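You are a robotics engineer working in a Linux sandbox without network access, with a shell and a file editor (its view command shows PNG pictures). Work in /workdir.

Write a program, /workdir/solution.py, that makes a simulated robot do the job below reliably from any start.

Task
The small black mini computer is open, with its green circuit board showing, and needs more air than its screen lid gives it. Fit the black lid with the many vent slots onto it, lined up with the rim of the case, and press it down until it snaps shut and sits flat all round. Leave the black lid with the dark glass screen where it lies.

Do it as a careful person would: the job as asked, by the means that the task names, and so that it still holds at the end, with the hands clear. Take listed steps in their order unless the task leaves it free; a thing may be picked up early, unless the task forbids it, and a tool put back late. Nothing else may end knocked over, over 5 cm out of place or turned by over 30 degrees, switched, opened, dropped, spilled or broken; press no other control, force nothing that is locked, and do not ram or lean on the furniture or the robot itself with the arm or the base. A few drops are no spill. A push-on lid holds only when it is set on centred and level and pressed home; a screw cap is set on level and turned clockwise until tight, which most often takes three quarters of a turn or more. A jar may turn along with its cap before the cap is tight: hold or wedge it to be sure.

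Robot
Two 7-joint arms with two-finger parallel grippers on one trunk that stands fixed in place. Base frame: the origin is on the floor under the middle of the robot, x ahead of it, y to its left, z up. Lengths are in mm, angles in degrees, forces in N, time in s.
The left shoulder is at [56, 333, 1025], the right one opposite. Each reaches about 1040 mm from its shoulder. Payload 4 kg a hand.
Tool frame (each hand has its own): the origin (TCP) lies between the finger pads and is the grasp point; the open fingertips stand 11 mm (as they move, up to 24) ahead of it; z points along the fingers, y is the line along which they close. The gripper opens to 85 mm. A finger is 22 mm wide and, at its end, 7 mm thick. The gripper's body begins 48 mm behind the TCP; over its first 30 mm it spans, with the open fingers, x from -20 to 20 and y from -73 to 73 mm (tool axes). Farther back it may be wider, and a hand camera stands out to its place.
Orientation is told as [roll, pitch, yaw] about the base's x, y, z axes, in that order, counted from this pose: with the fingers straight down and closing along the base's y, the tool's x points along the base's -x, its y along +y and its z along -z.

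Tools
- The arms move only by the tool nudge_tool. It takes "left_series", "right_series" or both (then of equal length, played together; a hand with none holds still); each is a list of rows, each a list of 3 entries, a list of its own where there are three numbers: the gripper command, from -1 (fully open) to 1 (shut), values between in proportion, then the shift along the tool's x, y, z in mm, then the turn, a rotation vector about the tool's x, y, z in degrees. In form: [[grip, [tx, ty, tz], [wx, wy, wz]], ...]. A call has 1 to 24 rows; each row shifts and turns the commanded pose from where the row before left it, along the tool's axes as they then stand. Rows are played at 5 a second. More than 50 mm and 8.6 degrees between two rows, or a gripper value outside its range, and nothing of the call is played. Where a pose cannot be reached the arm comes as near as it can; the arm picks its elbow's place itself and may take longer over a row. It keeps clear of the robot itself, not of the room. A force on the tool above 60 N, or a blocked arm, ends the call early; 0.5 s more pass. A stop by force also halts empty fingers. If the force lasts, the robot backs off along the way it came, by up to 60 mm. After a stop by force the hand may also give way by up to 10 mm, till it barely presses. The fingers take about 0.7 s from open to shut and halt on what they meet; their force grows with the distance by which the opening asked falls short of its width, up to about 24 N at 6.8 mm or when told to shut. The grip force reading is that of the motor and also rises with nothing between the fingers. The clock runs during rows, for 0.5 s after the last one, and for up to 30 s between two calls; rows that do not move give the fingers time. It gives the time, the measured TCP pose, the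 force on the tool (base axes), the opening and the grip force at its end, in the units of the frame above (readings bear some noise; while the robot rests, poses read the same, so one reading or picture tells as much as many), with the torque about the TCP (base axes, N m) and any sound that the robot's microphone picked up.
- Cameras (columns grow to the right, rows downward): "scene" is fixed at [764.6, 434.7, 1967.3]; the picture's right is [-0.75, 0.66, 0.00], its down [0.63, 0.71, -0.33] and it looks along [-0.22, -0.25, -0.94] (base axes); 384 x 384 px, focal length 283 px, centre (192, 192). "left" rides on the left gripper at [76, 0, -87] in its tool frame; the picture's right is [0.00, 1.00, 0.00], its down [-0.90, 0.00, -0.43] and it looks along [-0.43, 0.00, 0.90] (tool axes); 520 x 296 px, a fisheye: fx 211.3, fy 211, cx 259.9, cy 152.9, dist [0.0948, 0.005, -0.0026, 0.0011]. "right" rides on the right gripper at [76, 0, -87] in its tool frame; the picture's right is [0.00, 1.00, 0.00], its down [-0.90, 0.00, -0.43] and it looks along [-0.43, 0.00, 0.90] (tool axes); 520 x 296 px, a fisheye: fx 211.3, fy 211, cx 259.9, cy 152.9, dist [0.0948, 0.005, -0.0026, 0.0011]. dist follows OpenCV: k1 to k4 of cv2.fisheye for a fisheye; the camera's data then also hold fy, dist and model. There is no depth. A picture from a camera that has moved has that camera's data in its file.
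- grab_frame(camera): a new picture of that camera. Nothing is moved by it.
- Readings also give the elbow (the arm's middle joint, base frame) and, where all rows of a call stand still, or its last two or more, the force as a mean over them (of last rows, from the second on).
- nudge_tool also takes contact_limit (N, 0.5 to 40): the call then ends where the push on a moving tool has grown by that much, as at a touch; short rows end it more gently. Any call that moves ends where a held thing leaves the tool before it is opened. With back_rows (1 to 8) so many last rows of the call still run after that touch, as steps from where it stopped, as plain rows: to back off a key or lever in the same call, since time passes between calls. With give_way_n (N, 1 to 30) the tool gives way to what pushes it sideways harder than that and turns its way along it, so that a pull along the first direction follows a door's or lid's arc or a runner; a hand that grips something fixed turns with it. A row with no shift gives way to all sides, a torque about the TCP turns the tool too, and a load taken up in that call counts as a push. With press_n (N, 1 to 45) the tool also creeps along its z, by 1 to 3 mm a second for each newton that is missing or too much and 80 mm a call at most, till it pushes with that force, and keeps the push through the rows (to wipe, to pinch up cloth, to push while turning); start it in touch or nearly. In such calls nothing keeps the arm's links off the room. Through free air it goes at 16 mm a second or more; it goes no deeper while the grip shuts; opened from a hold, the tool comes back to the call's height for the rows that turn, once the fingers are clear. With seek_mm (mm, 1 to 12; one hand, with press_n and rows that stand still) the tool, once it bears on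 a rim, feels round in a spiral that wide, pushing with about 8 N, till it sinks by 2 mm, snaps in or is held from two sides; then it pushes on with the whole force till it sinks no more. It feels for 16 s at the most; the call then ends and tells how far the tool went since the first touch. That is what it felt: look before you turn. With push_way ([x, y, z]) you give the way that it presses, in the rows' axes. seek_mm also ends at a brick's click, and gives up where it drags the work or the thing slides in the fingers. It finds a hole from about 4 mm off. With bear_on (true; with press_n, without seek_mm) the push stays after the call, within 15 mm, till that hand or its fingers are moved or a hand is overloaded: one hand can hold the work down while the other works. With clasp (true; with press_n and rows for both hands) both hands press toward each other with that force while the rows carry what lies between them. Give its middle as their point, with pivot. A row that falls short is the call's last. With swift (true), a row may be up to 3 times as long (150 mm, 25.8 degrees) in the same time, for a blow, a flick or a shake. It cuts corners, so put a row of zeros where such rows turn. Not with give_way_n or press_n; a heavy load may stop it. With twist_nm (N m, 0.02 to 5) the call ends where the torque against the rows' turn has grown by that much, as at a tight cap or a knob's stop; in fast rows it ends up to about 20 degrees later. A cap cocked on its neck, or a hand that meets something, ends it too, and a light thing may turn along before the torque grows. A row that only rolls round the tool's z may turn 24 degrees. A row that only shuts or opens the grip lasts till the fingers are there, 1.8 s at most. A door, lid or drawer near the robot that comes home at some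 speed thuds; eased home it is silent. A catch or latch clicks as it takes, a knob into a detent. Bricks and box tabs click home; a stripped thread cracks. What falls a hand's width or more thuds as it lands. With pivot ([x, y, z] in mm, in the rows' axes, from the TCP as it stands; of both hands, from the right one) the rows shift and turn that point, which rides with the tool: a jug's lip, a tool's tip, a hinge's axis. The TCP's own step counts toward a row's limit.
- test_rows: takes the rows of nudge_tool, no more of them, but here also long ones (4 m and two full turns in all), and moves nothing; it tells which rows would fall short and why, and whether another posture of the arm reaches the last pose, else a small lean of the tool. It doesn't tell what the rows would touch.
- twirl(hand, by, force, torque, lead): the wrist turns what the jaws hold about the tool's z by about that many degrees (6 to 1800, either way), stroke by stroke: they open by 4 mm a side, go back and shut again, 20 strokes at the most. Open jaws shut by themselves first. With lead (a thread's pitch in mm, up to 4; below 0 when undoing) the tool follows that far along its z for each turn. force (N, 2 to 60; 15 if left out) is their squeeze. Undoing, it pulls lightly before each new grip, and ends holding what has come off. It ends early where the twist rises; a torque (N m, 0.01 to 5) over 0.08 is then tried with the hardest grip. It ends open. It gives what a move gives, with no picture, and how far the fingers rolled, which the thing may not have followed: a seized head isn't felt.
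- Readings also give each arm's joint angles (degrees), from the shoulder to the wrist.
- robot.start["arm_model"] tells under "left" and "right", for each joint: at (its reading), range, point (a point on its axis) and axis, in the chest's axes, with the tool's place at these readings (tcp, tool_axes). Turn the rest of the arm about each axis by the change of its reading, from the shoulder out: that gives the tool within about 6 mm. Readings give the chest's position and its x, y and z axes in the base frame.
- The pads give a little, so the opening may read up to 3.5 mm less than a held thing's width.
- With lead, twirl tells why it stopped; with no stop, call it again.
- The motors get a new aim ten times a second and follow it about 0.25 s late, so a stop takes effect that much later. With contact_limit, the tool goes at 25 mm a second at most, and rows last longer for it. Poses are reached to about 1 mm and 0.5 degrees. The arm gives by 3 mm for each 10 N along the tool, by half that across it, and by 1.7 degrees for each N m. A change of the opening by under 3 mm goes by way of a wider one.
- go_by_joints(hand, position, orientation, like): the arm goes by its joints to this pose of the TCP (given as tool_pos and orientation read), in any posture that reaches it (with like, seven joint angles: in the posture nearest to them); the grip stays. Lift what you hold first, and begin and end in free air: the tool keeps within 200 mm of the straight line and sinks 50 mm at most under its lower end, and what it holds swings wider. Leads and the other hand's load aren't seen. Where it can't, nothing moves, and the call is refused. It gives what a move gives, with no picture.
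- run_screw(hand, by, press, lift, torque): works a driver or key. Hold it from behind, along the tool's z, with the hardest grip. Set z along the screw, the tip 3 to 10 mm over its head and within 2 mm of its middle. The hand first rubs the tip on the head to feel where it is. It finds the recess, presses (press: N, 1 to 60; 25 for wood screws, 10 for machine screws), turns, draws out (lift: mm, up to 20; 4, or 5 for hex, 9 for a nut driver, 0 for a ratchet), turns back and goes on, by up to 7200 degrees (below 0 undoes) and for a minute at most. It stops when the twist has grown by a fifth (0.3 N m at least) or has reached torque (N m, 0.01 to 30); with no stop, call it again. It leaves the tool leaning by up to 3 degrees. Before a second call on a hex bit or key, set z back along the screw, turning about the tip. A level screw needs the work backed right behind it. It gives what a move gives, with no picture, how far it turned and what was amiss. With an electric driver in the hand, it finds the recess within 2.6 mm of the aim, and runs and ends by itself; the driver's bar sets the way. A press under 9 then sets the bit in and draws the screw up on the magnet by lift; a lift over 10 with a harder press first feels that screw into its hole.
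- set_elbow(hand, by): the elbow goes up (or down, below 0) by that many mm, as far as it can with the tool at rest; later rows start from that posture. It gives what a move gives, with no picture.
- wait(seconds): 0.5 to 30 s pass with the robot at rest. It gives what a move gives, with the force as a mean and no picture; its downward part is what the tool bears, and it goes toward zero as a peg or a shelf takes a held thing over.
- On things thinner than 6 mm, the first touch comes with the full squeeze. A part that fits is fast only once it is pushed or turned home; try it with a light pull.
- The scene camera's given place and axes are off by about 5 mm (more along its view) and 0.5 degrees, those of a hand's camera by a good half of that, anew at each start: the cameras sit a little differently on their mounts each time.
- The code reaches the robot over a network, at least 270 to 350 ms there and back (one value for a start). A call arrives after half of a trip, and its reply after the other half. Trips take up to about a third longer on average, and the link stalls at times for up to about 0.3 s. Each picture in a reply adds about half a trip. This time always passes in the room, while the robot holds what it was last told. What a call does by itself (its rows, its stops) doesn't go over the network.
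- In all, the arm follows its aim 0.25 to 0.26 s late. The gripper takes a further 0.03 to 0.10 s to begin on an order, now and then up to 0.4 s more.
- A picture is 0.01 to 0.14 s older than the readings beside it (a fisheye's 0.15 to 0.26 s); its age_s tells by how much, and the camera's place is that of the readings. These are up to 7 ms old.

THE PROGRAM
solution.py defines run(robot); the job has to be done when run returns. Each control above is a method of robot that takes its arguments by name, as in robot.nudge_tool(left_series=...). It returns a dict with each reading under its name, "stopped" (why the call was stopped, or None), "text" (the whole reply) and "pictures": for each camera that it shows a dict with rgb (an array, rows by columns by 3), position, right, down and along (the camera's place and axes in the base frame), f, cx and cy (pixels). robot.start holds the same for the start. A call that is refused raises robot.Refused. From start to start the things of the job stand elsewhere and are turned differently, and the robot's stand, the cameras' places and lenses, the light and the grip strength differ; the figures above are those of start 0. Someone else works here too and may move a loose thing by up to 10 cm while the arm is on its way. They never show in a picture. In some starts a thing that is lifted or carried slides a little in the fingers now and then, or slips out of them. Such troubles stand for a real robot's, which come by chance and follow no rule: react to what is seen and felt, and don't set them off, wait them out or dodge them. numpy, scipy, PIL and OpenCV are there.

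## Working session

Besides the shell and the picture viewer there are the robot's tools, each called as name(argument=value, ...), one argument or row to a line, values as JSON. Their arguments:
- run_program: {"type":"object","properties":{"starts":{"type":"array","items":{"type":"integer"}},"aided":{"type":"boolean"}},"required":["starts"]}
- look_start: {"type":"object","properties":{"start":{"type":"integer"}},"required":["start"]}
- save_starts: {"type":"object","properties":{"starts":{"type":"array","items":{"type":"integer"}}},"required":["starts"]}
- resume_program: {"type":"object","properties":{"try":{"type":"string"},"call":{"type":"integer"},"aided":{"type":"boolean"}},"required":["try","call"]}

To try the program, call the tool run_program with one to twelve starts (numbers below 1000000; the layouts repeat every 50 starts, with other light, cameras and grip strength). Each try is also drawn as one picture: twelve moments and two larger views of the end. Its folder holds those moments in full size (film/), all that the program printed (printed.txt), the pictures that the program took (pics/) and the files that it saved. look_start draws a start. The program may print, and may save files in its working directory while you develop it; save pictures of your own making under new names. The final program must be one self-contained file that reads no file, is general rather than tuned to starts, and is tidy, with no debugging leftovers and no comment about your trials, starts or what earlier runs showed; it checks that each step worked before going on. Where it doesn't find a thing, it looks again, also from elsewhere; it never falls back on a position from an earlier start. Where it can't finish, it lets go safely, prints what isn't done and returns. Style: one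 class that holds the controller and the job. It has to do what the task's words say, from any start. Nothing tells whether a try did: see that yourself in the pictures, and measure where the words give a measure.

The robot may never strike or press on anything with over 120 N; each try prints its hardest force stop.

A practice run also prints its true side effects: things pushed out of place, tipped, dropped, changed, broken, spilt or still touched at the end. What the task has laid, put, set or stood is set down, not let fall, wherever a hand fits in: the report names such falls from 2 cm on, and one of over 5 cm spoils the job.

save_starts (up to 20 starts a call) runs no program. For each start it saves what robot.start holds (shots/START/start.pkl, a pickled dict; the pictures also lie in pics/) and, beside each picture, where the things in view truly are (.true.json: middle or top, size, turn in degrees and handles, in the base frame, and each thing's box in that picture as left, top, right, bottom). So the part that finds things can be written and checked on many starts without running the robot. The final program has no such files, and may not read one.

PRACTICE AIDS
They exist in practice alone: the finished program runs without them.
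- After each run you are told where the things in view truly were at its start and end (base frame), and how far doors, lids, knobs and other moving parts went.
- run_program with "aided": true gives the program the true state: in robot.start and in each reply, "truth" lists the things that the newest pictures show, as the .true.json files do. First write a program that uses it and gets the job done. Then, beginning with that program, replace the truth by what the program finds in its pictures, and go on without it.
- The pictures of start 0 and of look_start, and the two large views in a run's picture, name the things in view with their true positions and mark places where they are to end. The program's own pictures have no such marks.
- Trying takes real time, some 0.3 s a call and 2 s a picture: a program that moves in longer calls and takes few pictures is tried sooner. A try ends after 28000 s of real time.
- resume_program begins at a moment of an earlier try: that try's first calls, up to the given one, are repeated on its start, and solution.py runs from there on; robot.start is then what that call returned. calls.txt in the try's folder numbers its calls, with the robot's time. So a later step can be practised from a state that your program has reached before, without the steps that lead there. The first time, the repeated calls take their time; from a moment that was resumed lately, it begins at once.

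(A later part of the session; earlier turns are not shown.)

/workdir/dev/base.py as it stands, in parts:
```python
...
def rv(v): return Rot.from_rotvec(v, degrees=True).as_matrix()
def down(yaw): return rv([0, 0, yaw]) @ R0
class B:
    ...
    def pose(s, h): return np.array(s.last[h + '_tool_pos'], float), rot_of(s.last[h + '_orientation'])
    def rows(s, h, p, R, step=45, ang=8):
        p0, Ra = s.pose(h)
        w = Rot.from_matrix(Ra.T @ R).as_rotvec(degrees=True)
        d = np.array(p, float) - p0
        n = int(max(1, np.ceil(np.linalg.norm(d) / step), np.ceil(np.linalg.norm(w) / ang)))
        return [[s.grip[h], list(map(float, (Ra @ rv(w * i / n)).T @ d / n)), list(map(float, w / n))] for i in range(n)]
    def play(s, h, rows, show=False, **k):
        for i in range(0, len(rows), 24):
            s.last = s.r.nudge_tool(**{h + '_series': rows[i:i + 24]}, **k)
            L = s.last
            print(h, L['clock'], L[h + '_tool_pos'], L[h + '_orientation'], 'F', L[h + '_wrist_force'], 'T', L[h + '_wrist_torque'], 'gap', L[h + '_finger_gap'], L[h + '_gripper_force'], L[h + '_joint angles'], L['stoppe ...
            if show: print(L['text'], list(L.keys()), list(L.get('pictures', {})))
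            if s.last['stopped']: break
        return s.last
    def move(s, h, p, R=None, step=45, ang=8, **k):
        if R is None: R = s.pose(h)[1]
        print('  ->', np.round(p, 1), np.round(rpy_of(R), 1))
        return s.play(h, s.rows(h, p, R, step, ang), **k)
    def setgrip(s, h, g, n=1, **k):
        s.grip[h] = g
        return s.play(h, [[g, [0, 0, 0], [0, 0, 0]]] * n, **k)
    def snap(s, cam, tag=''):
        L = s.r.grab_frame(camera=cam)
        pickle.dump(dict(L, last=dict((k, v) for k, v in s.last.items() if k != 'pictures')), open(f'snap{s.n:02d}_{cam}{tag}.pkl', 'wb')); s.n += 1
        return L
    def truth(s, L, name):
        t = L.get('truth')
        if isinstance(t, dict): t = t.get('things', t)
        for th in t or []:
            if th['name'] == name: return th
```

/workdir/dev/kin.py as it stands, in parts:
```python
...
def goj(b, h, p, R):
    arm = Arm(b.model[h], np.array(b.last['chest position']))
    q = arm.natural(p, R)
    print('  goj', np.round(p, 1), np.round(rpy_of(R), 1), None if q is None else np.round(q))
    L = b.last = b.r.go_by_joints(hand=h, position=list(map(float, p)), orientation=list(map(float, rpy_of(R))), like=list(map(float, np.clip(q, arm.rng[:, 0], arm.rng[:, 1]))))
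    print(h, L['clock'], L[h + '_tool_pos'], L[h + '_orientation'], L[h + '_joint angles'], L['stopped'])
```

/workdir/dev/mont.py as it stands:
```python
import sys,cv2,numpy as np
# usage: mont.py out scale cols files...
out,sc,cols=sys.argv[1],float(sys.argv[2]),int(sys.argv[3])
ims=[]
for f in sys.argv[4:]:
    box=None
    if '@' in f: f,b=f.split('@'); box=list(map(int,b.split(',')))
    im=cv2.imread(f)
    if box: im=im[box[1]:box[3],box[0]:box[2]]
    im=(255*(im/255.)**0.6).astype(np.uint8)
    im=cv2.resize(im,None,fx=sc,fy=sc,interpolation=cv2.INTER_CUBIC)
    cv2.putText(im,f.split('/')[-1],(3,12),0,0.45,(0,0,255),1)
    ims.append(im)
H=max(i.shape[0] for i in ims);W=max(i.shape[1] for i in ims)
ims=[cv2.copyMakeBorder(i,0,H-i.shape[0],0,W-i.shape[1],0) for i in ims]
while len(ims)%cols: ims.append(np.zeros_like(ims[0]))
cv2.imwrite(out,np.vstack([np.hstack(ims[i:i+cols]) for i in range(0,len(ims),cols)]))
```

View /tmp/m.png

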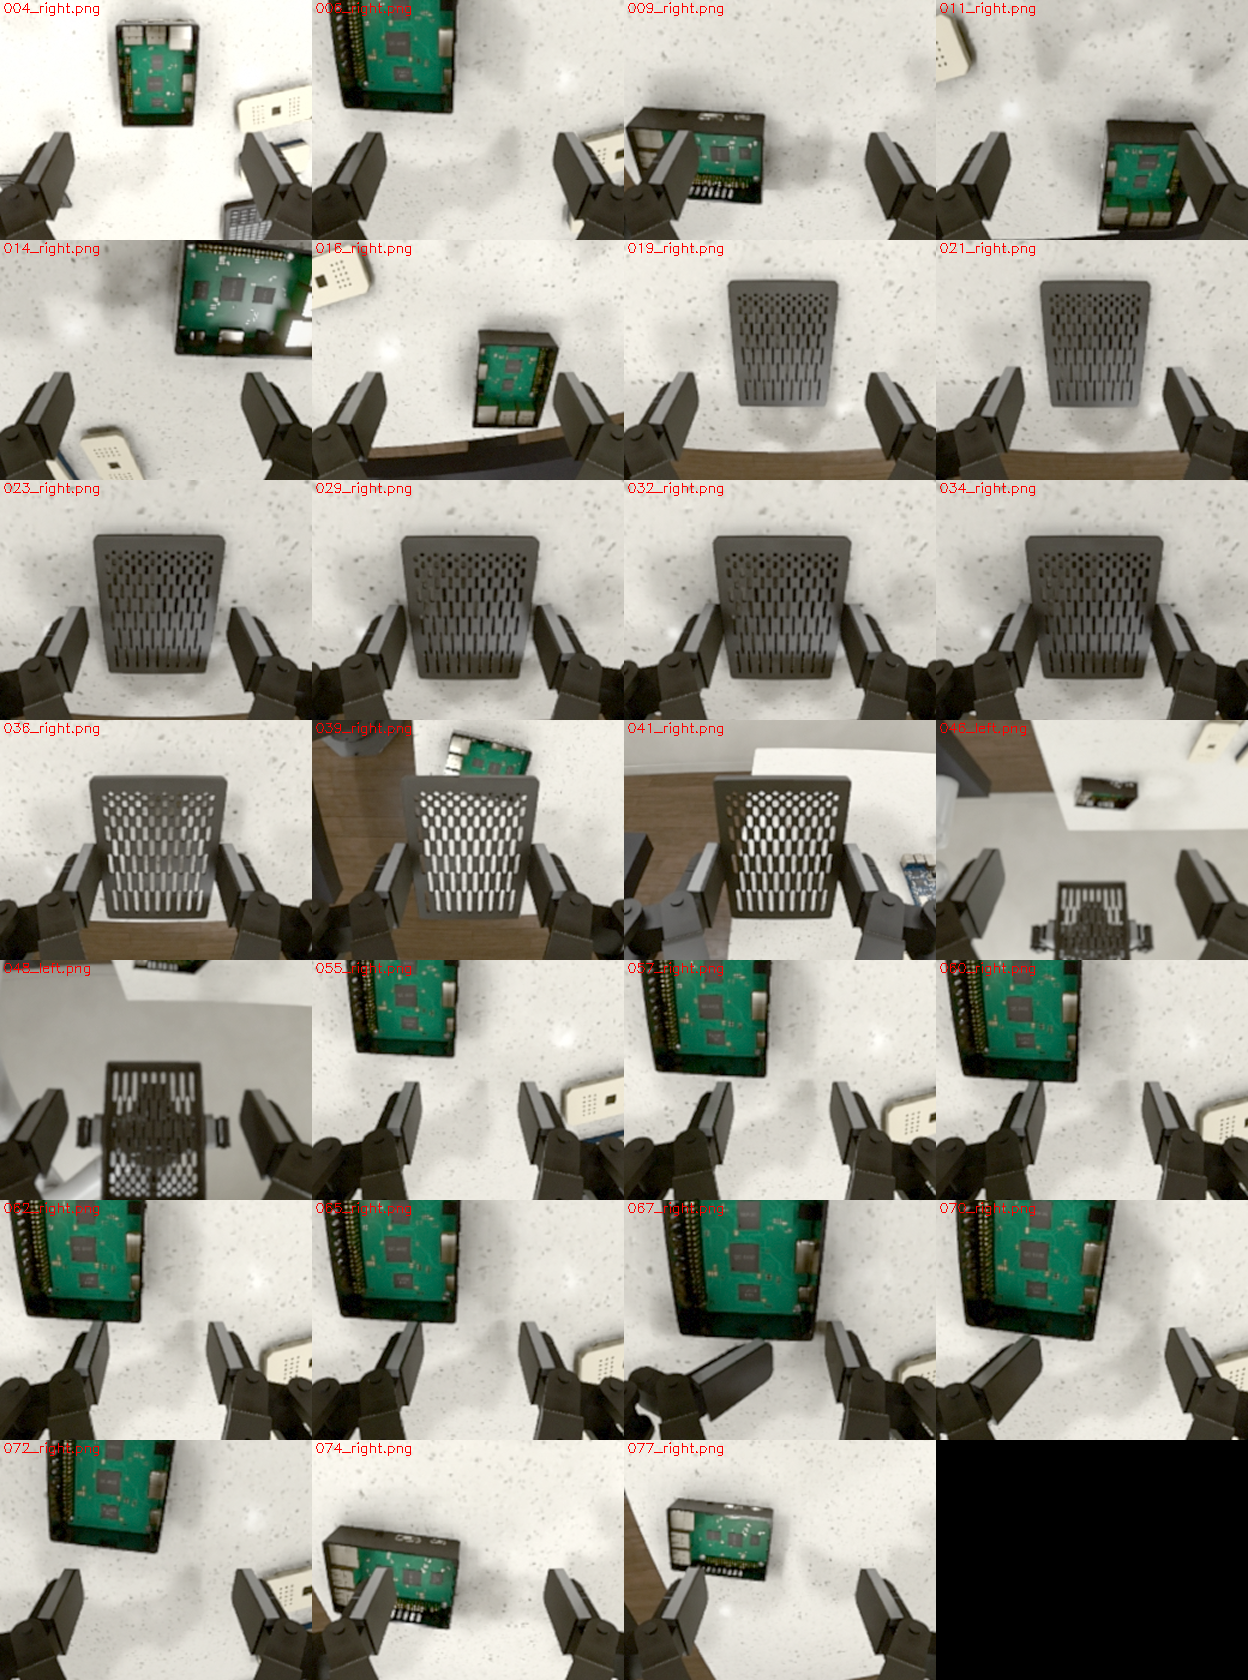

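```bash
cd /workdir; P=runs/004_start19/pics; python3 dev/mont.py /tmp/m.png 4 2 $P/048_left.png@180,150,340,296 $P/046_left.png@180,150,340,296 $P/036_right.png@180,110,340,256 $P/077_right.png@130,100,290,246
```

```text
(no output)
```

View /tmp/m.png

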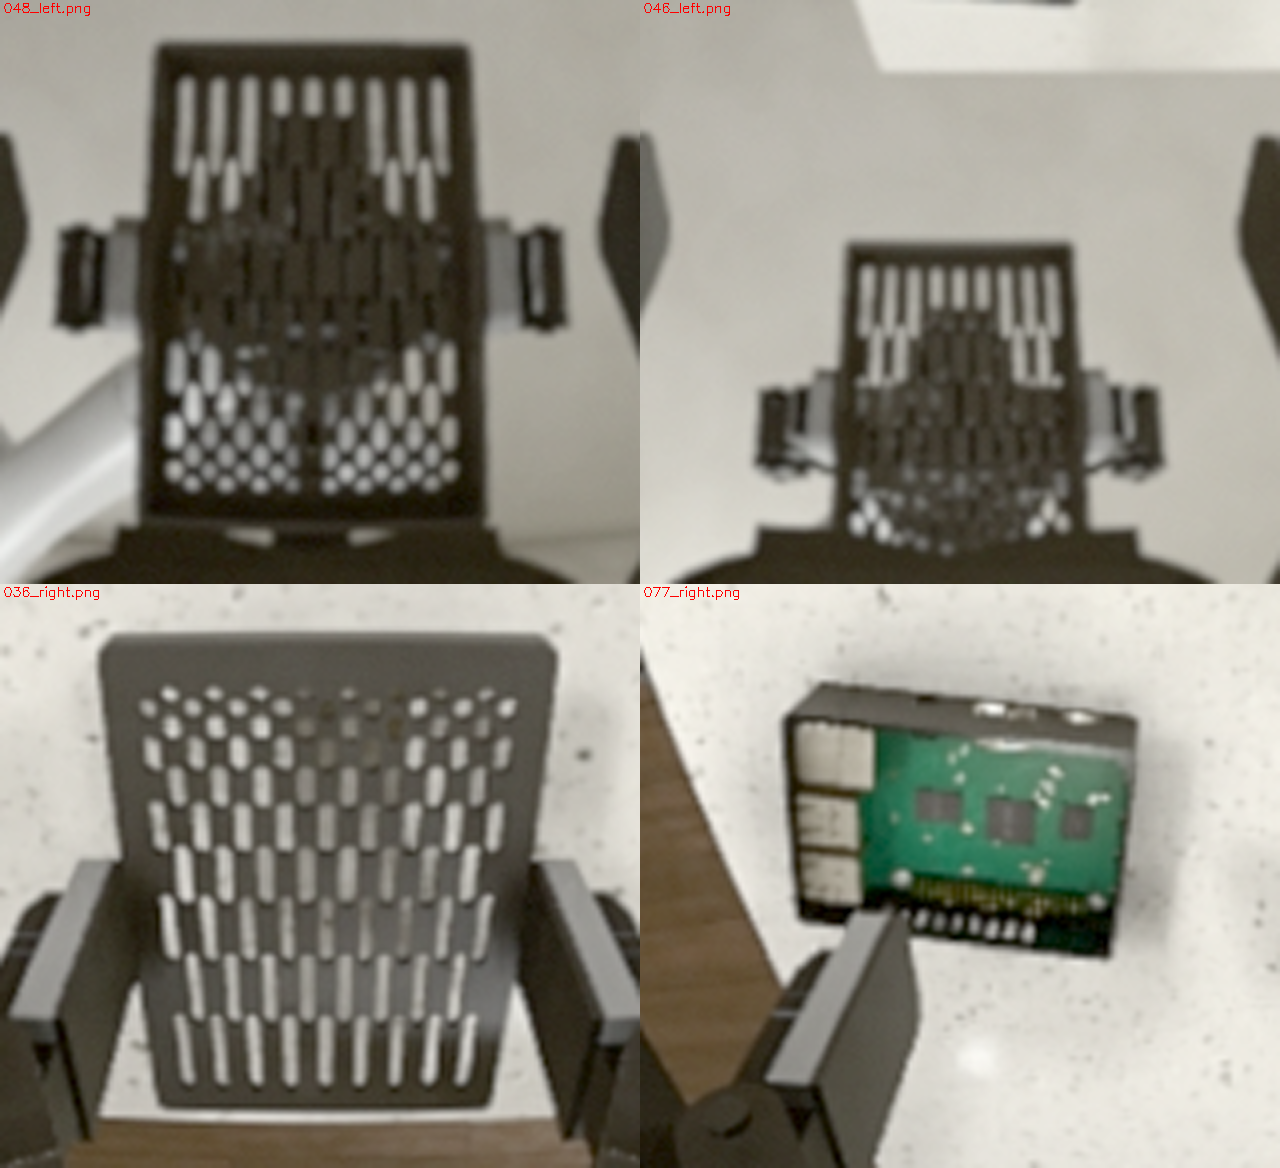

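```bash
cd /workdir; python3 - <<'E'
s=open('dev/base.py').read()
s=s.replace("""            if show: print(L['text'], list(L.keys()), list(L.get('pictures', {})))
""","""            for k2 in L:
                if not k2.startswith(('left_', 'right_', 'chest', 'left joints', 'right joints')) and k2 not in ('stopped', 'text', 'clock', 'truth', 'pictures') or k2 == h + '_mean force': print('     ', k2, L[k2])
""").replace("L['stopped'], L.get('sound'))","str(L['stopped'])[:70])")
open('dev/base.py','w').write(s)
E
cat dev/base.py dev/kin.py > solution.py; cat >> solution.py <<'E'
def run(robot):
    b = B(robot); b.model = robot.start['arm_model']
    h = 'right'
    def tr():
        L = b.snap(h)
        c, l = b.truth(L, 'black mini computer'), b.truth(L, 'vented lid')
        print('   TRUE', c, l)
        return c, l
    goj(b, 'left', [400, 450, 1120], down(90))
    goj(b, h, [700, -200, 980], down(-90))
    c, l = tr(); x, y = l['centre'][:2]
    b.grip[h] = -0.7
    b.move(h, [x, y, 925], down(-90)); b.snap(h)
    b.move(h, [x, y, 920], down(-90))
    b.setgrip(h, -0.2, 3); tr()
    b.move(h, [x, y, 960], down(-90), step=10); tr()
    b.move(h, [600, -110, 960], down(-150), step=25)
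    c, l = tr(); x, y = c['centre'][:2]; yaw = c['yaw'] - 270
    b.move(h, [x, y, 960], down(yaw), step=20); c, l = tr(); x, y = c['centre'][:2]; yaw = c['yaw'] - 270
    b.move(h, [x, y, 949], down(yaw)); tr()
    b.move(h, [x, y, 948], down(yaw)); tr()
    b.move(h, [x, y, 938], down(yaw), step=0.5, contact_limit=3); tr()
    for f in (4, 8):
        b.play(h, [[b.grip[h], [0, 0, 0], [0, 0, 0]]] * 8, press_n=f); tr()
    b.setgrip(h, -0.8, 3); tr()
    b.move(h, [x, y, 965], down(yaw)); tr()
    b.setgrip(h, 1, 3); tr()
    b.move(h, [x, y, 945], down(yaw), step=1, contact_limit=3); tr()
    for f in (5, 10, 15, 20, 30, 40):
        b.play(h, [[b.grip[h], [0, 0, 0], [0, 0, 0]]] * 8, press_n=f); tr()
    b.move(h, [x, y, 965], down(yaw)); b.setgrip(h, -1, 3); tr()
    b.move(h, [x, y, 965], down(yaw + 90)); tr()
    b.move(h, [x, y, 1020], down(yaw + 90)); tr()
E
```

```text
(no output)
```

run_program(
  starts=[6],
  aided=true,
)

```text
start 6: the program ran to its end; ended at 69 s after 51 calls; force stops 0; side effects: none; picture: runs/005_start6/film.png
truly, at the start (base frame, mm): black mini computer middle [593.0, 11.0, 913.0], turned 83.0 degrees; perforated lid middle [655.0, 137.0, 907.0], turned 3.0 degrees; wide window lid middle [658.0, 146.0, 902.0], turned 179.0 degrees; ribbed camera lid middle [722.0, 138.0, 912.0], turned 2.0 degrees; camera box middle [722.0, 138.0, 907.0], turned 2.0 degrees
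truly, at the end (base frame, mm): black mini computer middle [595.0, 10.0, 913.0], turned 88.0 degrees; vented lid middle [595.0, 10.0, 928.0], turned -92.0 degrees; perforated lid middle [655.0, 137.0, 907.0], turned 3.0 degrees; wide window lid middle [658.0, 146.0, 902.0], turned 179.0 degrees; ribbed camera lid middle [722.0, 138.0, 912.0], turned 2.0 degrees; camera box middle [722.0, 138.0, 907.0], turned 2.0 degrees; search key middle [792.0, 93.0, 913.0], slid to -0.0 (shut 0.0, open 1.0); desktop key middle [792.0, 105.0, 913.0], slid to -0.0 (shut 0.0, open 1.0); mail key middle [800.0, 93.0, 913.0], slid to -0.0 (shut 0.0, open 1.0); green controller board middle [761.0, 151.0, 902.0], turned 2.0 degrees; help key middle [793.0, 116.0, 913.0], slid to -0.0 (shut 0.0, open 1.0); web key middle [800.0, 105.0, 913.0], slid to -0.0 (shut 0.0, open 1.0); softer key middle [808.0, 93.0, 913.0], slid to -0.0 (shut 0.0, open 1.0); music key middle [801.0, 116.0, 913.0], slid to -0.0 (shut 0.0, open 1.0); mute key middle [808.0, 104.0, 913.0], slid to -0.0 (shut 0.0, open 1.0); last track key middle [816.0, 92.0, 913.0], slid to -0.0 (shut 0.0, open 1.0)
truly, parts that move: top left unit drawer slides from 0 (shut) to 475 (open) mm: 0 at the start, 0 to 0 on the way, 0 at the end; space key slides from 0 (shut) to 1 (open) mm: -0 at the start, -0 to -0 on the way, -0 at the end; left click key slides from 0 (shut) to 1 (open) mm: -0 at the start, -0 to -0 on the way, -0 at the end; second left unit drawer slides from 0 (shut) to 475 (open) mm: 0 at the start, 0 to 0 on the way, 0 at the end; search key slides from 0 (shut) to 1 (open) mm: -0 at the start, -0 to -0 on the way, -0 at the end; desktop key slides from 0 (shut) to 1 (open) mm: -0 at the start, -0 to -0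 on the way, -0 at the end; help key slides from 0 (shut) to 1 (open) mm: -0 at the start, -0 to -0 on the way, -0 at the end; keyboard power switch slides from 0 (shut) to 4 (open) mm: -0 at the start, -0 to -0 on the way, -0 at the end
, 83.3, -31.6] None
      right_mean force [-4.35, -2.59, 28.31]
   TRUE {'name': 'black mini computer', 'centre': [595.0, 12.0, 913.0], 'size': [62.0, 88.0, 25.0], 'yaw': 84.0, 'tilt': 0, 'foot_top_z': [900.0, 925.0]} {'name': 'vented lid', 'centre': [595.0, 12.0, 928.0], 'size': [61.0, 88.0, 5.0], 'yaw': -97.0, 'tilt': 0, 'foot_top_z': [925.0, 931.0]}
right 59.1 [593.5, 11.9, 953.7] [-0.7, 0.8, 172.9] F [-6.9, -4.7, 40.9] T [-0.07, 0.36, 0.0] gap 0.1 34.4 [40.5, 49.4, 21.4, 48.9, -16.4, 83.0, -31.5] None
      right_mean force [-7.12, -4.22, 38.52]
   TRUE {'name': 'black mini computer', 'centre': [596.0, 13.0, 913.0], 'size': [62.0, 88.0, 25.0], 'yaw': 84.0, 'tilt': 0, 'foot_top_z': [900.0, 925.0]} {'name': 'vented lid', 'centre': [596.0, 13.0, 928.0], 'size': [61.0, 88.0, 5.0], 'yaw': -97.0, 'tilt': 0, 'foot_top_z': [925.0, 931.0]}
  -> [593.  11. 965.] [  0.   0. 173.]
right 60.6 [594.0, 12.1, 953.9] [-0.1, 0.0, 172.9] F [0.3, 0.4, 25.2] T [0.03, -0.01, -0.04] gap 0.1 34.1 [40.0, 50.2, 21.1, 46.9, -16.2, 84.9, -31.9] None
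right 63.4 [593.6, 11.9, 953.9] [-0.1, 0.0, 172.9] F [0.5, -0.3, 0.0] T [-0.01, 0.03, -0.04] gap 85.1 0.1 [40.0, 50.1, 20.9, 47.1, -16.0, 84.9, -31.9] None
      right_mean force [0.01, 0.08, 0.24]
   TRUE {'name': 'black mini computer', 'centre': [596.0, 13.0, 913.0], 'size': [62.0, 88.0, 25.0], 'yaw': 84.0, 'tilt': 0, 'foot_top_z': [900.0, 925.0]} {'name': 'vented lid', 'centre': [596.0, 13.0, 928.0], 'size': [61.0, 88.0, 5.0], 'yaw': -97.0, 'tilt': 0, 'foot_top_z': [926.0, 931.0]}
  -> [593.  11. 965.] [  0.   0. -97.]
right 67.1 [591.0, 8.5, 945.0] [-0.8, -0.8, -96.8] F [-0.3, -0.3, 0.1] T [-0.01, -0.01, 0.01] gap 85.1 0.1 [33.0, 50.3, 1.5, 46.8, -1.1, 84.1, 51.3] None
   TRUE {'name': 'black mini computer', 'centre': [595.0, 10.0, 913.0], 'size': [62.0, 88.0, 25.0], 'yaw': 88.0, 'tilt': 0, 'foot_top_z': [900.0, 925.0]} {'name': 'vented lid', 'centre': [595.0, 10.0, 928.0], 'size': [61.0, 88.0, 5.0], 'yaw': -92.0, 'tilt': 0, 'foot_top_z': [926.0, 931.0]}
  -> [ 593.   11. 1020.] [  0.   0. -97.]
right 68.8 [592.2, 11.1, 1019.6] [-0.1, -0.3, -97.0] F [0.7, -1.4, 0.0] T [0.0, 0.04, 0.0] gap 85.1 0.1 [33.0, 49.6, 1.4, 34.5, -1.0, 96.1, 50.9] None
   TRUE {'name': 'black mini computer', 'centre': [595.0, 10.0, 913.0], 'size': [62.0, 88.0, 25.0], 'yaw': 88.0, 'tilt': 0, 'foot_top_z': [900.0, 925.0]} {'name': 'vented lid', 'centre': [595.0, 10.0, 928.0], 'size': [61.0, 88.0, 5.0], 'yaw': -92.0, 'tilt': 0, 'foot_top_z': [926.0, 931.0]}
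```

```bash
cd /workdir; cat > dev/pr.sh <<'E'
sed -E "s/'name': 'black mini computer', 'centre'/C/; s/'name': 'vented lid', 'centre'/L/; s/'size': \[[^]]*\], //g; s/'foot_top_z'/z/g; s/\.0\b//g; s/'//g; s/, /,/g; s/ \[([-0-9.]+,){6}[-0-9.]+\]//" $1/printed.txt | cut -c1-220
E
bash dev/pr.sh runs/005_start6;  P=runs/005_start6/pics; F=($(ls $P/*.png | grep -v 000_)); python3 dev/mont.py /tmp/m.png 1.5 4 $(for i in 4 5 6 8 10 11 12 13 14 20 21 23; do echo ${F[$i]}@160,90,360,270; done)
```

```text
  goj [ 400  450 1120] [ 0.  0. 90.] [-20.   6.  -1.  86.   0.  88. 110.]
left 3.4 [399.4,450.5,1120.1] [0,0.2,90.1] None
  goj [ 700 -200  980] [  0.   0. -90.] [12. 54.  1. 33. -1. 93. 79.]
right 7.9 [700.1,-200.6,979.9] [-0.1,0,-89.9] None
   TRUE {C: [593,11,913],yaw: 83,tilt: 0,z: [900,925]} {L: [730,-150,902],yaw: 0,tilt: 0,z: [900,905]}
  -> [ 730. -150.  925.] [  0.   0. -90.]
right 9.7 [728.2,-148.6,924.7] [0,-0.1,-89.9] F [0.5,-0.1,0.1] T [0.01,0.02,-0.02] gap 72.6 0.1 None
  -> [ 730. -150.  920.] [  0.   0. -90.]
right 11.1 [730.9,-150.1,920.7] [0,0,-90.3] F [0.4,0.2,-0.1] T [-0.02,-0.02,0.01] gap 72.6 0.1 None
right 13 [730.7,-150.4,920.5] [-0.1,0.1,-90.3] F [0.4,-0.5,1.8] T [0.04,0.02,-0.01] gap 60.9 37.8 None
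      right_mean force [-0.02,-0.25,1.13]
   TRUE {C: [593,11,913],yaw: 83,tilt: 0,z: [900,925]} {L: [731,-150,903],yaw: 0,tilt: 0,z: [900,905]}
  -> [ 730. -150.  960.] [  0.   0. -90.]
right 15.1 [730.7,-150,959.5] [0.2,0.1,-90.1] F [0.1,-0.6,-1.4] T [0.01,-0.06,-0.01] gap 60.9 37.8 None
   TRUE {C: [593,11,913],yaw: 83,tilt: 0,z: [900,925]} {L: [731,-150,941],yaw: 0,tilt: 0,z: [939,944]}
  -> [ 600 -110  960] [   0.    0. -150.]
right 18.3 [600,-109.1,961.1] [0.2,-0.2,-149.8] F [-0.5,-0.1,0.2] T [0.05,0.05,-0.03] gap 60.9 38.2 None
   TRUE {C: [593,11,913],yaw: 83,tilt: 0,z: [900,925]} {L: [600,-109,943],yaw: -60,tilt: 0,z: [941,946]}
  -> [593.  11. 960.] [  0.   0. 173.]
right 21 [594.6,7.9,958.1] [-0.1,-0.1,173.1] F [0.5,-0.8,-0.6] T [0.03,0.02,-0.03] gap 60.9 37.8 None
   TRUE {C: [593,11,913],yaw: 83,tilt: 0,z: [900,925]} {L: [594,8,941],yaw: -97,tilt: 0,z: [938,944]}
  -> [593.  11. 949.] [  0.   0. 173.]
right 22.6 [591.4,11.6,950.9] [-0.2,0.3,172.7] F [-0.1,0.2,-0.6] T [-0.02,-0.07,-0.01] gap 60.9 38.1 None
   TRUE {C: [593,11,913],yaw: 83,tilt: 0,z: [900,925]} {L: [592,11,932],yaw: -97,tilt: 0,z: [930,935]}
  -> [593.  11. 948.] [  0.   0. 173.]
right 24.1 [594.1,12.1,948.2] [-0.2,-0.3,173.3] F [-0.4,0.4,-0.6] T [0.01,0.01,0.06] gap 60.9 37.7 None
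   TRUE {C: [594,12,913],yaw: 84,tilt: 0,z: [900,925]} {L: [594,12,930],yaw: -97,tilt: 0,z: [927,933]}
  -> [593.  11. 938.] [  0.   0. 173.]
right 26.7 [594,11.3,947.5] [-0.1,-0.3,173.3] F [-0.8,0.1,0.8] T [-0.03,-0.06,-0.01] gap 60.9 37.8 stopped in row 6 (right hand): the force on the tool changed by as muc
      stopped in row 6 (right hand) the force on the tool changed by as much as was asked; the commanded pose now lies on the rows line,as far along as the tool got
   TRUE {C: [594,12,913],yaw: 84,tilt: 0,z: [900,925]} {L: [594,11,929],yaw: -97,tilt: 0,z: [927,932]}
right 29.5 [593.8,11.3,947.3] [-0.2,-0.1,173.3] F [-0.8,-0.7,3.6] T [-0.05,-0.06,0] gap 60.9 37.5 None
      right_mean force [-0.43,-0.01,3.51]
   TRUE {C: [594,12,913],yaw: 84,tilt: 0,z: [900,925]} {L: [594,11,929],yaw: -97,tilt: 0,z: [927,932]}
right 32.3 [594.4,11.6,947.2] [-0.2,0,173.3] F [-1.4,-0.5,7.8] T [-0.06,-0.04,-0.01] gap 60.9 38.2 None
      right_mean force [-1.04,-0.53,7.29]
   TRUE {C: [594,12,913],yaw: 84,tilt: 0,z: [900,925]} {L: [594,12,929],yaw: -97,tilt: 0,z: [926,932]}
right 34.8 [594.3,11.5,947.3] [-0.2,0,173.3] F [0,0.3,-0.4] T [-0.01,-0.02,0.01] gap 76.8 0 None
      right_mean force [-0.1,0.01,0.32]
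   TRUE {C: [594,12,913],yaw: 84,tilt: 0,z: [900,925]} {L: [594,12,929],yaw: -97,tilt: 0,z: [927,932]}
  -> [593.  11. 965.] [  0.   0. 173.]
right 36.3 [592.1,11.3,958.3] [0.3,0,172.8] F [-0.7,0.4,0.2] T [-0.05,0.02,-0.01] gap 76.8 0 None
   TRUE {C: [594,12,913],yaw: 84,tilt: 0,z: [900,925]} {L: [594,12,929],yaw: -97,tilt: 0,z: [927,932]}
right 38.8 [592.1,11.2,958.1] [0.3,0,172.8] F [-0.7,0.5,-0.1] T [-0.01,-0.01,0.02] gap 0.1 35.3 None
      right_mean force [0.16,0.01,0.14]
   TRUE {C: [594,12,913],yaw: 84,tilt: 0,z: [900,925]} {L: [594,12,929],yaw: -97,tilt: 0,z: [927,932]}
  -> [593.  11. 945.] [  0.   0. 173.]
right 41.8 [592.2,11.8,955.5] [0.3,0,172.8] F [-0.4,-0.9,1.2] T [-0.02,-0.04,-0.01] gap 0.1 34.2 stopped in row 9 (right hand): the force on the tool changed by as muc
      stopped in row 9 (right hand) the force on the tool changed by as much as was asked; the commanded pose now lies on the rows line,as far along as the tool got
   TRUE {C: [594,12,913],yaw: 84,tilt: 0,z: [900,925]} {L: [594,12,929],yaw: -97,tilt: 0,z: [927,932]}
right 44.7 [592.2,11.3,955.3] [0.2,0.1,172.8] F [-1.5,0,4.4] T [-0.02,0.02,-0.02] gap 0.1 33.4 None
      right_mean force [-0.71,-0.06,4.27]
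   TRUE {C: [594,12,913],yaw: 84,tilt: 0,z: [900,925]} {L: [594,12,929],yaw: -97,tilt: 0,z: [927,932]}
right 47.5 [592.5,11.5,955] [0,0.2,172.9] F [-0.6,0.6,10.1] T [0,0.01,0.01] gap 0.1 33.8 None
      right_mean force [-1.7,-0.26,9.06]
   TRUE {C: [594,12,913],yaw: 84,tilt: 0,z: [900,925]} {L: [595,12,929],yaw: -97,tilt: 0,z: [926,932]}
right 50.4 [592.3,11.5,953.9] [-0.2,0.3,172.9] F [-2.6,-0.5,15.6] T [0.01,0.1,0.02] gap 0.1 33.8 None
      right_mean force [-2.59,-0.27,13.85]
      heard snap
   TRUE {C: [594,12,913],yaw: 84,tilt: 0,z: [900,925]} {L: [594,12,928],yaw: -97,tilt: 0,z: [925,931]}
right 53.3 [592.5,11.6,953.8] [-0.3,0.5,172.9] F [-1.9,-0.7,20.4] T [-0.02,0.14,0.01] gap 0.1 33.7 None
      right_mean force [-3.09,-1.13,19.16]
   TRUE {C: [595,12,913],yaw: 84,tilt: 0,z: [900,925]} {L: [595,12,928],yaw: -97,tilt: 0,z: [925,931]}
right 56.3 [592.8,11.7,953.7] [-0.5,0.7,172.8] F [-4.7,-2.9,29.3] T [-0.04,0.23,0.03] gap 0.1 34.2 None
      right_mean force [-4.35,-2.59,28.31]
   TRUE {C: [595,12,913],yaw: 84,tilt: 0,z: [900,925]} {L: [595,12,928],yaw: -97,tilt: 0,z: [925,931]}
right 59.1 [593.5,11.9,953.7] [-0.7,0.8,172.9] F [-6.9,-4.7,40.9] T [-0.07,0.36,0] gap 0.1 34.4 None
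      right_mean force [-7.12,-4.22,38.52]
   TRUE {C: [596,13,913],yaw: 84,tilt: 0,z: [900,925]} {L: [596,13,928],yaw: -97,tilt: 0,z: [925,931]}
  -> [593.  11. 965.] [  0.   0. 173.]
right 60.6 [594,12.1,953.9] [-0.1,0,172.9] F [0.3,0.4,25.2] T [0.03,-0.01,-0.04] gap 0.1 34.1 None
right 63.4 [593.6,11.9,953.9] [-0.1,0,172.9] F [0.5,-0.3,0] T [-0.01,0.03,-0.04] gap 85.1 0.1 None
      right_mean force [0.01,0.08,0.24]
   TRUE {C: [596,13,913],yaw: 84,tilt: 0,z: [900,925]} {L: [596,13,928],yaw: -97,tilt: 0,z: [926,931]}
  -> [593.  11. 965.] [  0.   0. -97.]
right 67.1 [591,8.5,945] [-0.8,-0.8,-96.8] F [-0.3,-0.3,0.1] T [-0.01,-0.01,0.01] gap 85.1 0.1 None
   TRUE {C: [595,10,913],yaw: 88,tilt: 0,z: [900,925]} {L: [595,10,928],yaw: -92,tilt: 0,z: [926,931]}
  -> [ 593.   11. 1020.] [  0.   0. -97.]
right 68.8 [592.2,11.1,1019.6] [-0.1,-0.3,-97] F [0.7,-1.4,0] T [0,0.04,0] gap 85.1 0.1 None
   TRUE {C: [595,10,913],yaw: 88,tilt: 0,z: [900,925]} {L: [595,10,928],yaw: -92,tilt: 0,z: [926,931]}
```

View /tmp/m.png

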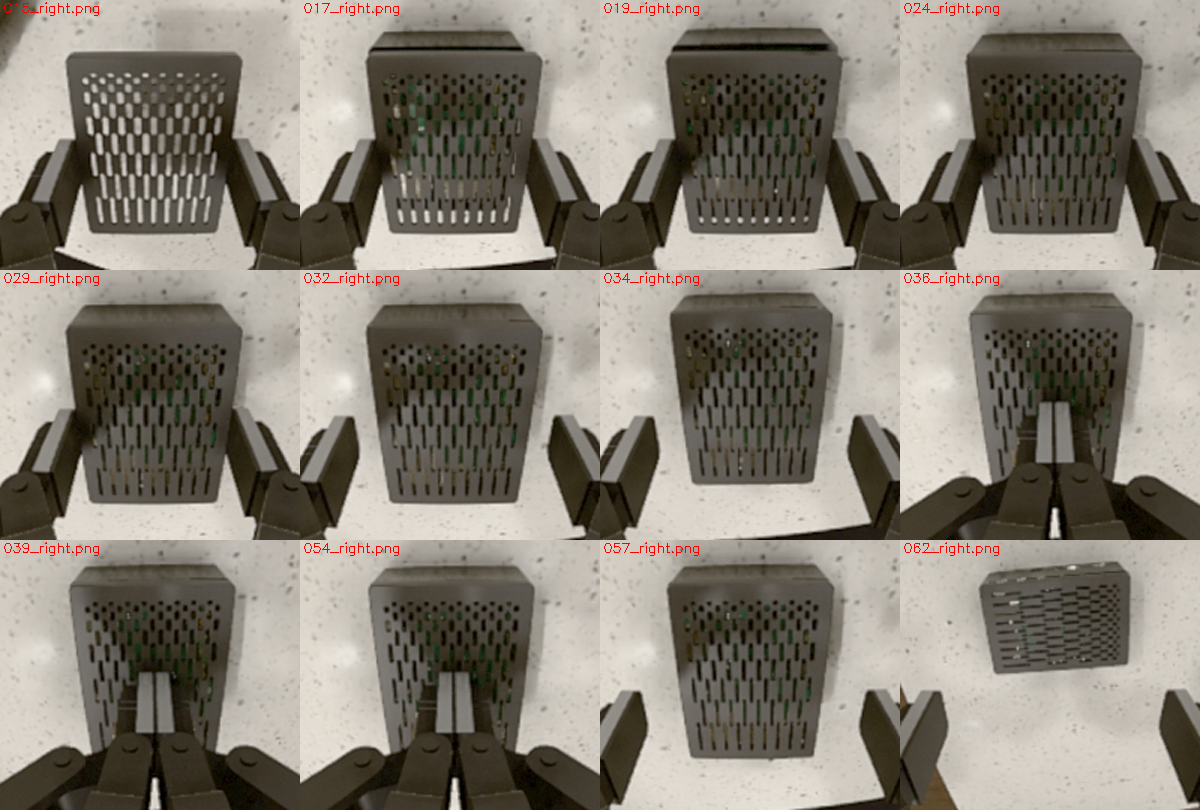

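```bash
cd /workdir; python3 - <<'E'
s=open('dev/base.py').read()
s=s.replace("""        p0, Ra = s.pose(h)
        w =""","""        p0, Ra = s.aim.get(h) or s.pose(h)
        w =""").replace("s.n = 0\n","s.n = 0; s.aim = {}\n")
s=s.replace("""        return s.play(h, s.rows(h, p, R, step, ang), **k)
""","""        p0 = (s.aim.get(h) or s.pose(h))[0]; p = np.array(p, float)
        L = s.play(h, s.rows(h, p, R, step, ang), **k)
        if L['stopped']:
            u = (p - p0) / np.linalg.norm(p - p0)
            p = p0 + u * (u @ (s.pose(h)[0] - p0))
        elif np.linalg.norm(s.pose(h)[0] - p) > 2:
            p = p.copy(); p[2] = s.pose(h)[0][2]
        s.aim[h] = (p, R)
        return L
""")
open('dev/base.py','w').write(s)
s=open('dev/kin.py').read()
s+="    b.aim[h] = (np.array(p, float), R)\n"
open('dev/kin.py','w').write(s)
E
cat dev/base.py dev/kin.py > solution.py; cat >> solution.py <<'E'
def run(robot):
    b = B(robot); b.model = robot.start['arm_model']
    h = 'right'
    def tr():
        L = b.snap(h)
        c, l = b.truth(L, 'black mini computer'), b.truth(L, 'vented lid')
        print('   TRUE', c, l)
        return c, l
    goj(b, 'left', [700, 330, 1100], rv([0, -25, 0]) @ down(180))
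    seen = {}
    for p in ([780, 330, 1100], [780, 180, 1050]):
        b.move('left', p, rv([0, -35, 0]) @ down(180))
        for t in b.snap('left')['truth']:
            if 'size' in t: seen[t['name']] = t
    for t in seen.values(): print('THING', t['name'], t['centre'], t['size'], t.get('yaw'), t.get('foot_top_z'))
    goj(b, 'left', [400, 450, 1120], down(90))
    goj(b, h, [700, -200, 980], down(-90))
    c, l = tr(); x, y = l['centre'][:2]
    for yw in (-30, -180, -270, -180, -90):
        b.move(h, [x - 15, y, 945], down(yw)); tr()
    b.grip[h] = -0.7
    b.move(h, [x, y, 925], down(-90)); b.snap(h)
    b.move(h, [x, y, 920], down(-90))
    b.setgrip(h, -0.2, 3); tr()
    b.move(h, [x, y, 940], down(-90), step=10); tr()
    b.move(h, [600, -110, 940], down(-150), step=25)
    b.move(h, [600, -110, 960], down(-150), step=25)
    c, l = tr(); x, y = c['centre'][:2]; yaw = c['yaw'] - 270
    b.move(h, [x, y, 960], down(yaw), step=20); c, l = tr()
    for dx, dy, da in ((0,0,0),(1.5,0,0),(3,0,0),(-2,0,0),(-4,0,0),(0,1.5,0),(0,-2.5,0),(0,4,0),(0,0,3),(0,0,-6)):
        print('OFFSET', dx, dy, da)
        x, y = c['centre'][:2]; yaw = c['yaw'] - 270 + da
        x += dx; y += dy
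        b.move(h, [x, y, 955], down(yaw)); c, l = tr()
        b.move(h, [x, y, 951], down(yaw))
        b.move(h, [x, y, 941], down(yaw), step=0.5, contact_limit=4); tr()
        b.move(h, [x, y, 958], down(yaw)); c, l = tr()
E
```

```text
(no output)
```

run_program(
  starts=[6],
  aided=true,
)

```text
start 6: the program ran to its end; ended at 140 s after 100 calls; force stops 0; side effects: vent lid is still touched; picture: runs/006_start6/film.png
truly, at the start (base frame, mm): black mini computer middle [593.0, 11.0, 913.0], turned 83.0 degrees; perforated lid middle [655.0, 137.0, 907.0], turned 3.0 degrees; wide window lid middle [658.0, 146.0, 902.0], turned 179.0 degrees; ribbed camera lid middle [722.0, 138.0, 912.0], turned 2.0 degrees; camera box middle [722.0, 138.0, 907.0], turned 2.0 degrees
truly, at the end (base frame, mm): black mini computer middle [585.0, 11.0, 913.0], turned 83.0 degrees; vented lid middle [585.0, 11.0, 940.0], turned -103.0 degrees; perforated lid middle [655.0, 137.0, 907.0], turned 3.0 degrees; wide window lid middle [658.0, 146.0, 902.0], turned 179.0 degrees; ribbed camera lid middle [722.0, 138.0, 912.0], turned 2.0 degrees; camera box middle [722.0, 138.0, 907.0], turned 2.0 degrees; search key middle [792.0, 93.0, 913.0], slid to -0.0 (shut 0.0, open 1.0); green controller board middle [761.0, 151.0, 902.0], turned 2.0 degrees; desktop key middle [792.0, 105.0, 913.0], slid to -0.0 (shut 0.0, open 1.0); mail key middle [800.0, 93.0, 913.0], slid to -0.0 (shut 0.0, open 1.0); help key middle [793.0, 116.0, 913.0], slid to -0.0 (shut 0.0, open 1.0); web key middle [800.0, 105.0, 913.0], slid to -0.0 (shut 0.0, open 1.0); softer key middle [808.0, 93.0, 913.0], slid to -0.0 (shut 0.0, open 1.0); music key middle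 [801.0, 116.0, 913.0], slid to -0.0 (shut 0.0, open 1.0); mute key middle [808.0, 104.0, 913.0], slid to -0.0 (shut 0.0, open 1.0); last track key middle [816.0, 92.0, 913.0], slid to -0.0 (shut 0.0, open 1.0)
truly, parts that move: left click key slides from 0 (shut) to 1 (open) mm: -0 at the start, -0 to -0 on the way, -0 at the end; space key slides from 0 (shut) to 1 (open) mm: -0 at the start, -0 to -0 on the way, -0 at the end; right click key slides from 0 (shut) to 1 (open) mm: -0 at the start, -0 to -0 on the way, -0 at the end; enter key slides from 0 (shut) to 1 (open) mm: -0 at the start, -0 to -0 on the way, -0 at the end; play key slides from 0 (shut) to 1 (open) mm: -0 at the start, -0 to -0 on the way, -0 at the end; search key slides from 0 (shut) to 1 (open) mm: -0 at the start, -0 to -0 on the way, -0 at the end; mail key slides from 0 (shut) to 1 (open) mm: -0 at the start, -0 to -0 on the way, -0 at the end; softer key slides from 0 (shut) to 1 (open) mm: -0 at the start, -0 to -0 on the way, -0 at the end
: [587.0, 11.0, 929.0], 'size': [61.0, 88.0, 5.0], 'yaw': -94.0, 'tilt': 0, 'foot_top_z': [927.0, 932.0]}
  -> [589.  11. 958.] [  0.   0. 176.]
right 131.3 [588.7, 9.6, 957.0] [0.1, 0.0, 176.0] F [-0.4, 1.1, -0.5] T [-0.03, 0.01, -0.03] gap 61.3 38.1 [38.3, 48.9, 15.1, 48.2, -11.3, 84.1, -31.0] None
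   TRUE {'name': 'black mini computer', 'centre': [587.0, 11.0, 913.0], 'size': [62.0, 88.0, 25.0], 'yaw': 83.0, 'tilt': 0, 'foot_top_z': [900.0, 925.0]} {'name': 'vented lid', 'centre': [587.0, 10.0, 939.0], 'size': [61.0, 88.0, 5.0], 'yaw': -94.0, 'tilt': 0, 'foot_top_z': [937.0, 942.0]}
OFFSET 0 0 -6
  -> [587.  11. 955.] [  0.   0. 167.]
right 133.0 [586.2, 9.9, 954.6] [0.1, 0.0, 167.0] F [-0.4, 0.3, 0.0] T [-0.01, -0.01, -0.02] gap 61.3 38.4 [39.1, 48.7, 16.8, 49.3, -12.6, 83.5, -39.3] None
   TRUE {'name': 'black mini computer', 'centre': [587.0, 11.0, 913.0], 'size': [62.0, 88.0, 25.0], 'yaw': 83.0, 'tilt': 0, 'foot_top_z': [900.0, 925.0]} {'name': 'vented lid', 'centre': [585.0, 10.0, 937.0], 'size': [61.0, 88.0, 5.0], 'yaw': -103.0, 'tilt': 0, 'foot_top_z': [934.0, 939.0]}
  -> [587.  11. 951.] [  0.   0. 167.]
right 134.5 [586.4, 9.8, 950.6] [0.1, 0.0, 167.1] F [-0.6, 0.0, -0.4] T [-0.02, 0.03, 0.02] gap 61.3 37.9 [39.1, 48.8, 16.7, 49.7, -12.6, 82.9, -39.3] None
  -> [587.  11. 941.] [  0.   0. 167.]
right 138.2 [587.3, 10.9, 947.2] [0.1, 0.0, 167.1] F [-0.5, -0.9, 1.4] T [0.01, 0.03, 0.02] gap 61.3 38.3 [39.1, 49.1, 16.7, 49.8, -12.6, 82.6, -39.3] stopped in row 15 (right hand): the force on the tool changed by as mu
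      stopped in row 15 (right hand) the force on the tool changed by as much as was asked; the commanded pose now lies on the row's line, as far along as the tool got
   TRUE {'name': 'black mini computer', 'centre': [585.0, 11.0, 913.0], 'size': [62.0, 88.0, 25.0], 'yaw': 83.0, 'tilt': 0, 'foot_top_z': [900.0, 925.0]} {'name': 'vented lid', 'centre': [585.0, 11.0, 929.0], 'size': [61.0, 88.0, 5.0], 'yaw': -103.0, 'tilt': 0, 'foot_top_z': [927.0, 932.0]}
  -> [587.  11. 958.] [  0.   0. 167.]
right 139.7 [587.0, 10.5, 957.9] [0.1, 0.0, 167.0] F [-0.1, -1.6, -0.4] T [0.03, 0.01, -0.02] gap 61.3 37.7 [39.0, 48.8, 16.7, 48.4, -12.5, 84.3, -39.5] None
   TRUE {'name': 'black mini computer', 'centre': [585.0, 11.0, 913.0], 'size': [62.0, 88.0, 25.0], 'yaw': 83.0, 'tilt': 0, 'foot_top_z': [900.0, 925.0]} {'name': 'vented lid', 'centre': [585.0, 11.0, 940.0], 'size': [61.0, 88.0, 5.0], 'yaw': -103.0, 'tilt': 0, 'foot_top_z': [938.0, 943.0]}
```

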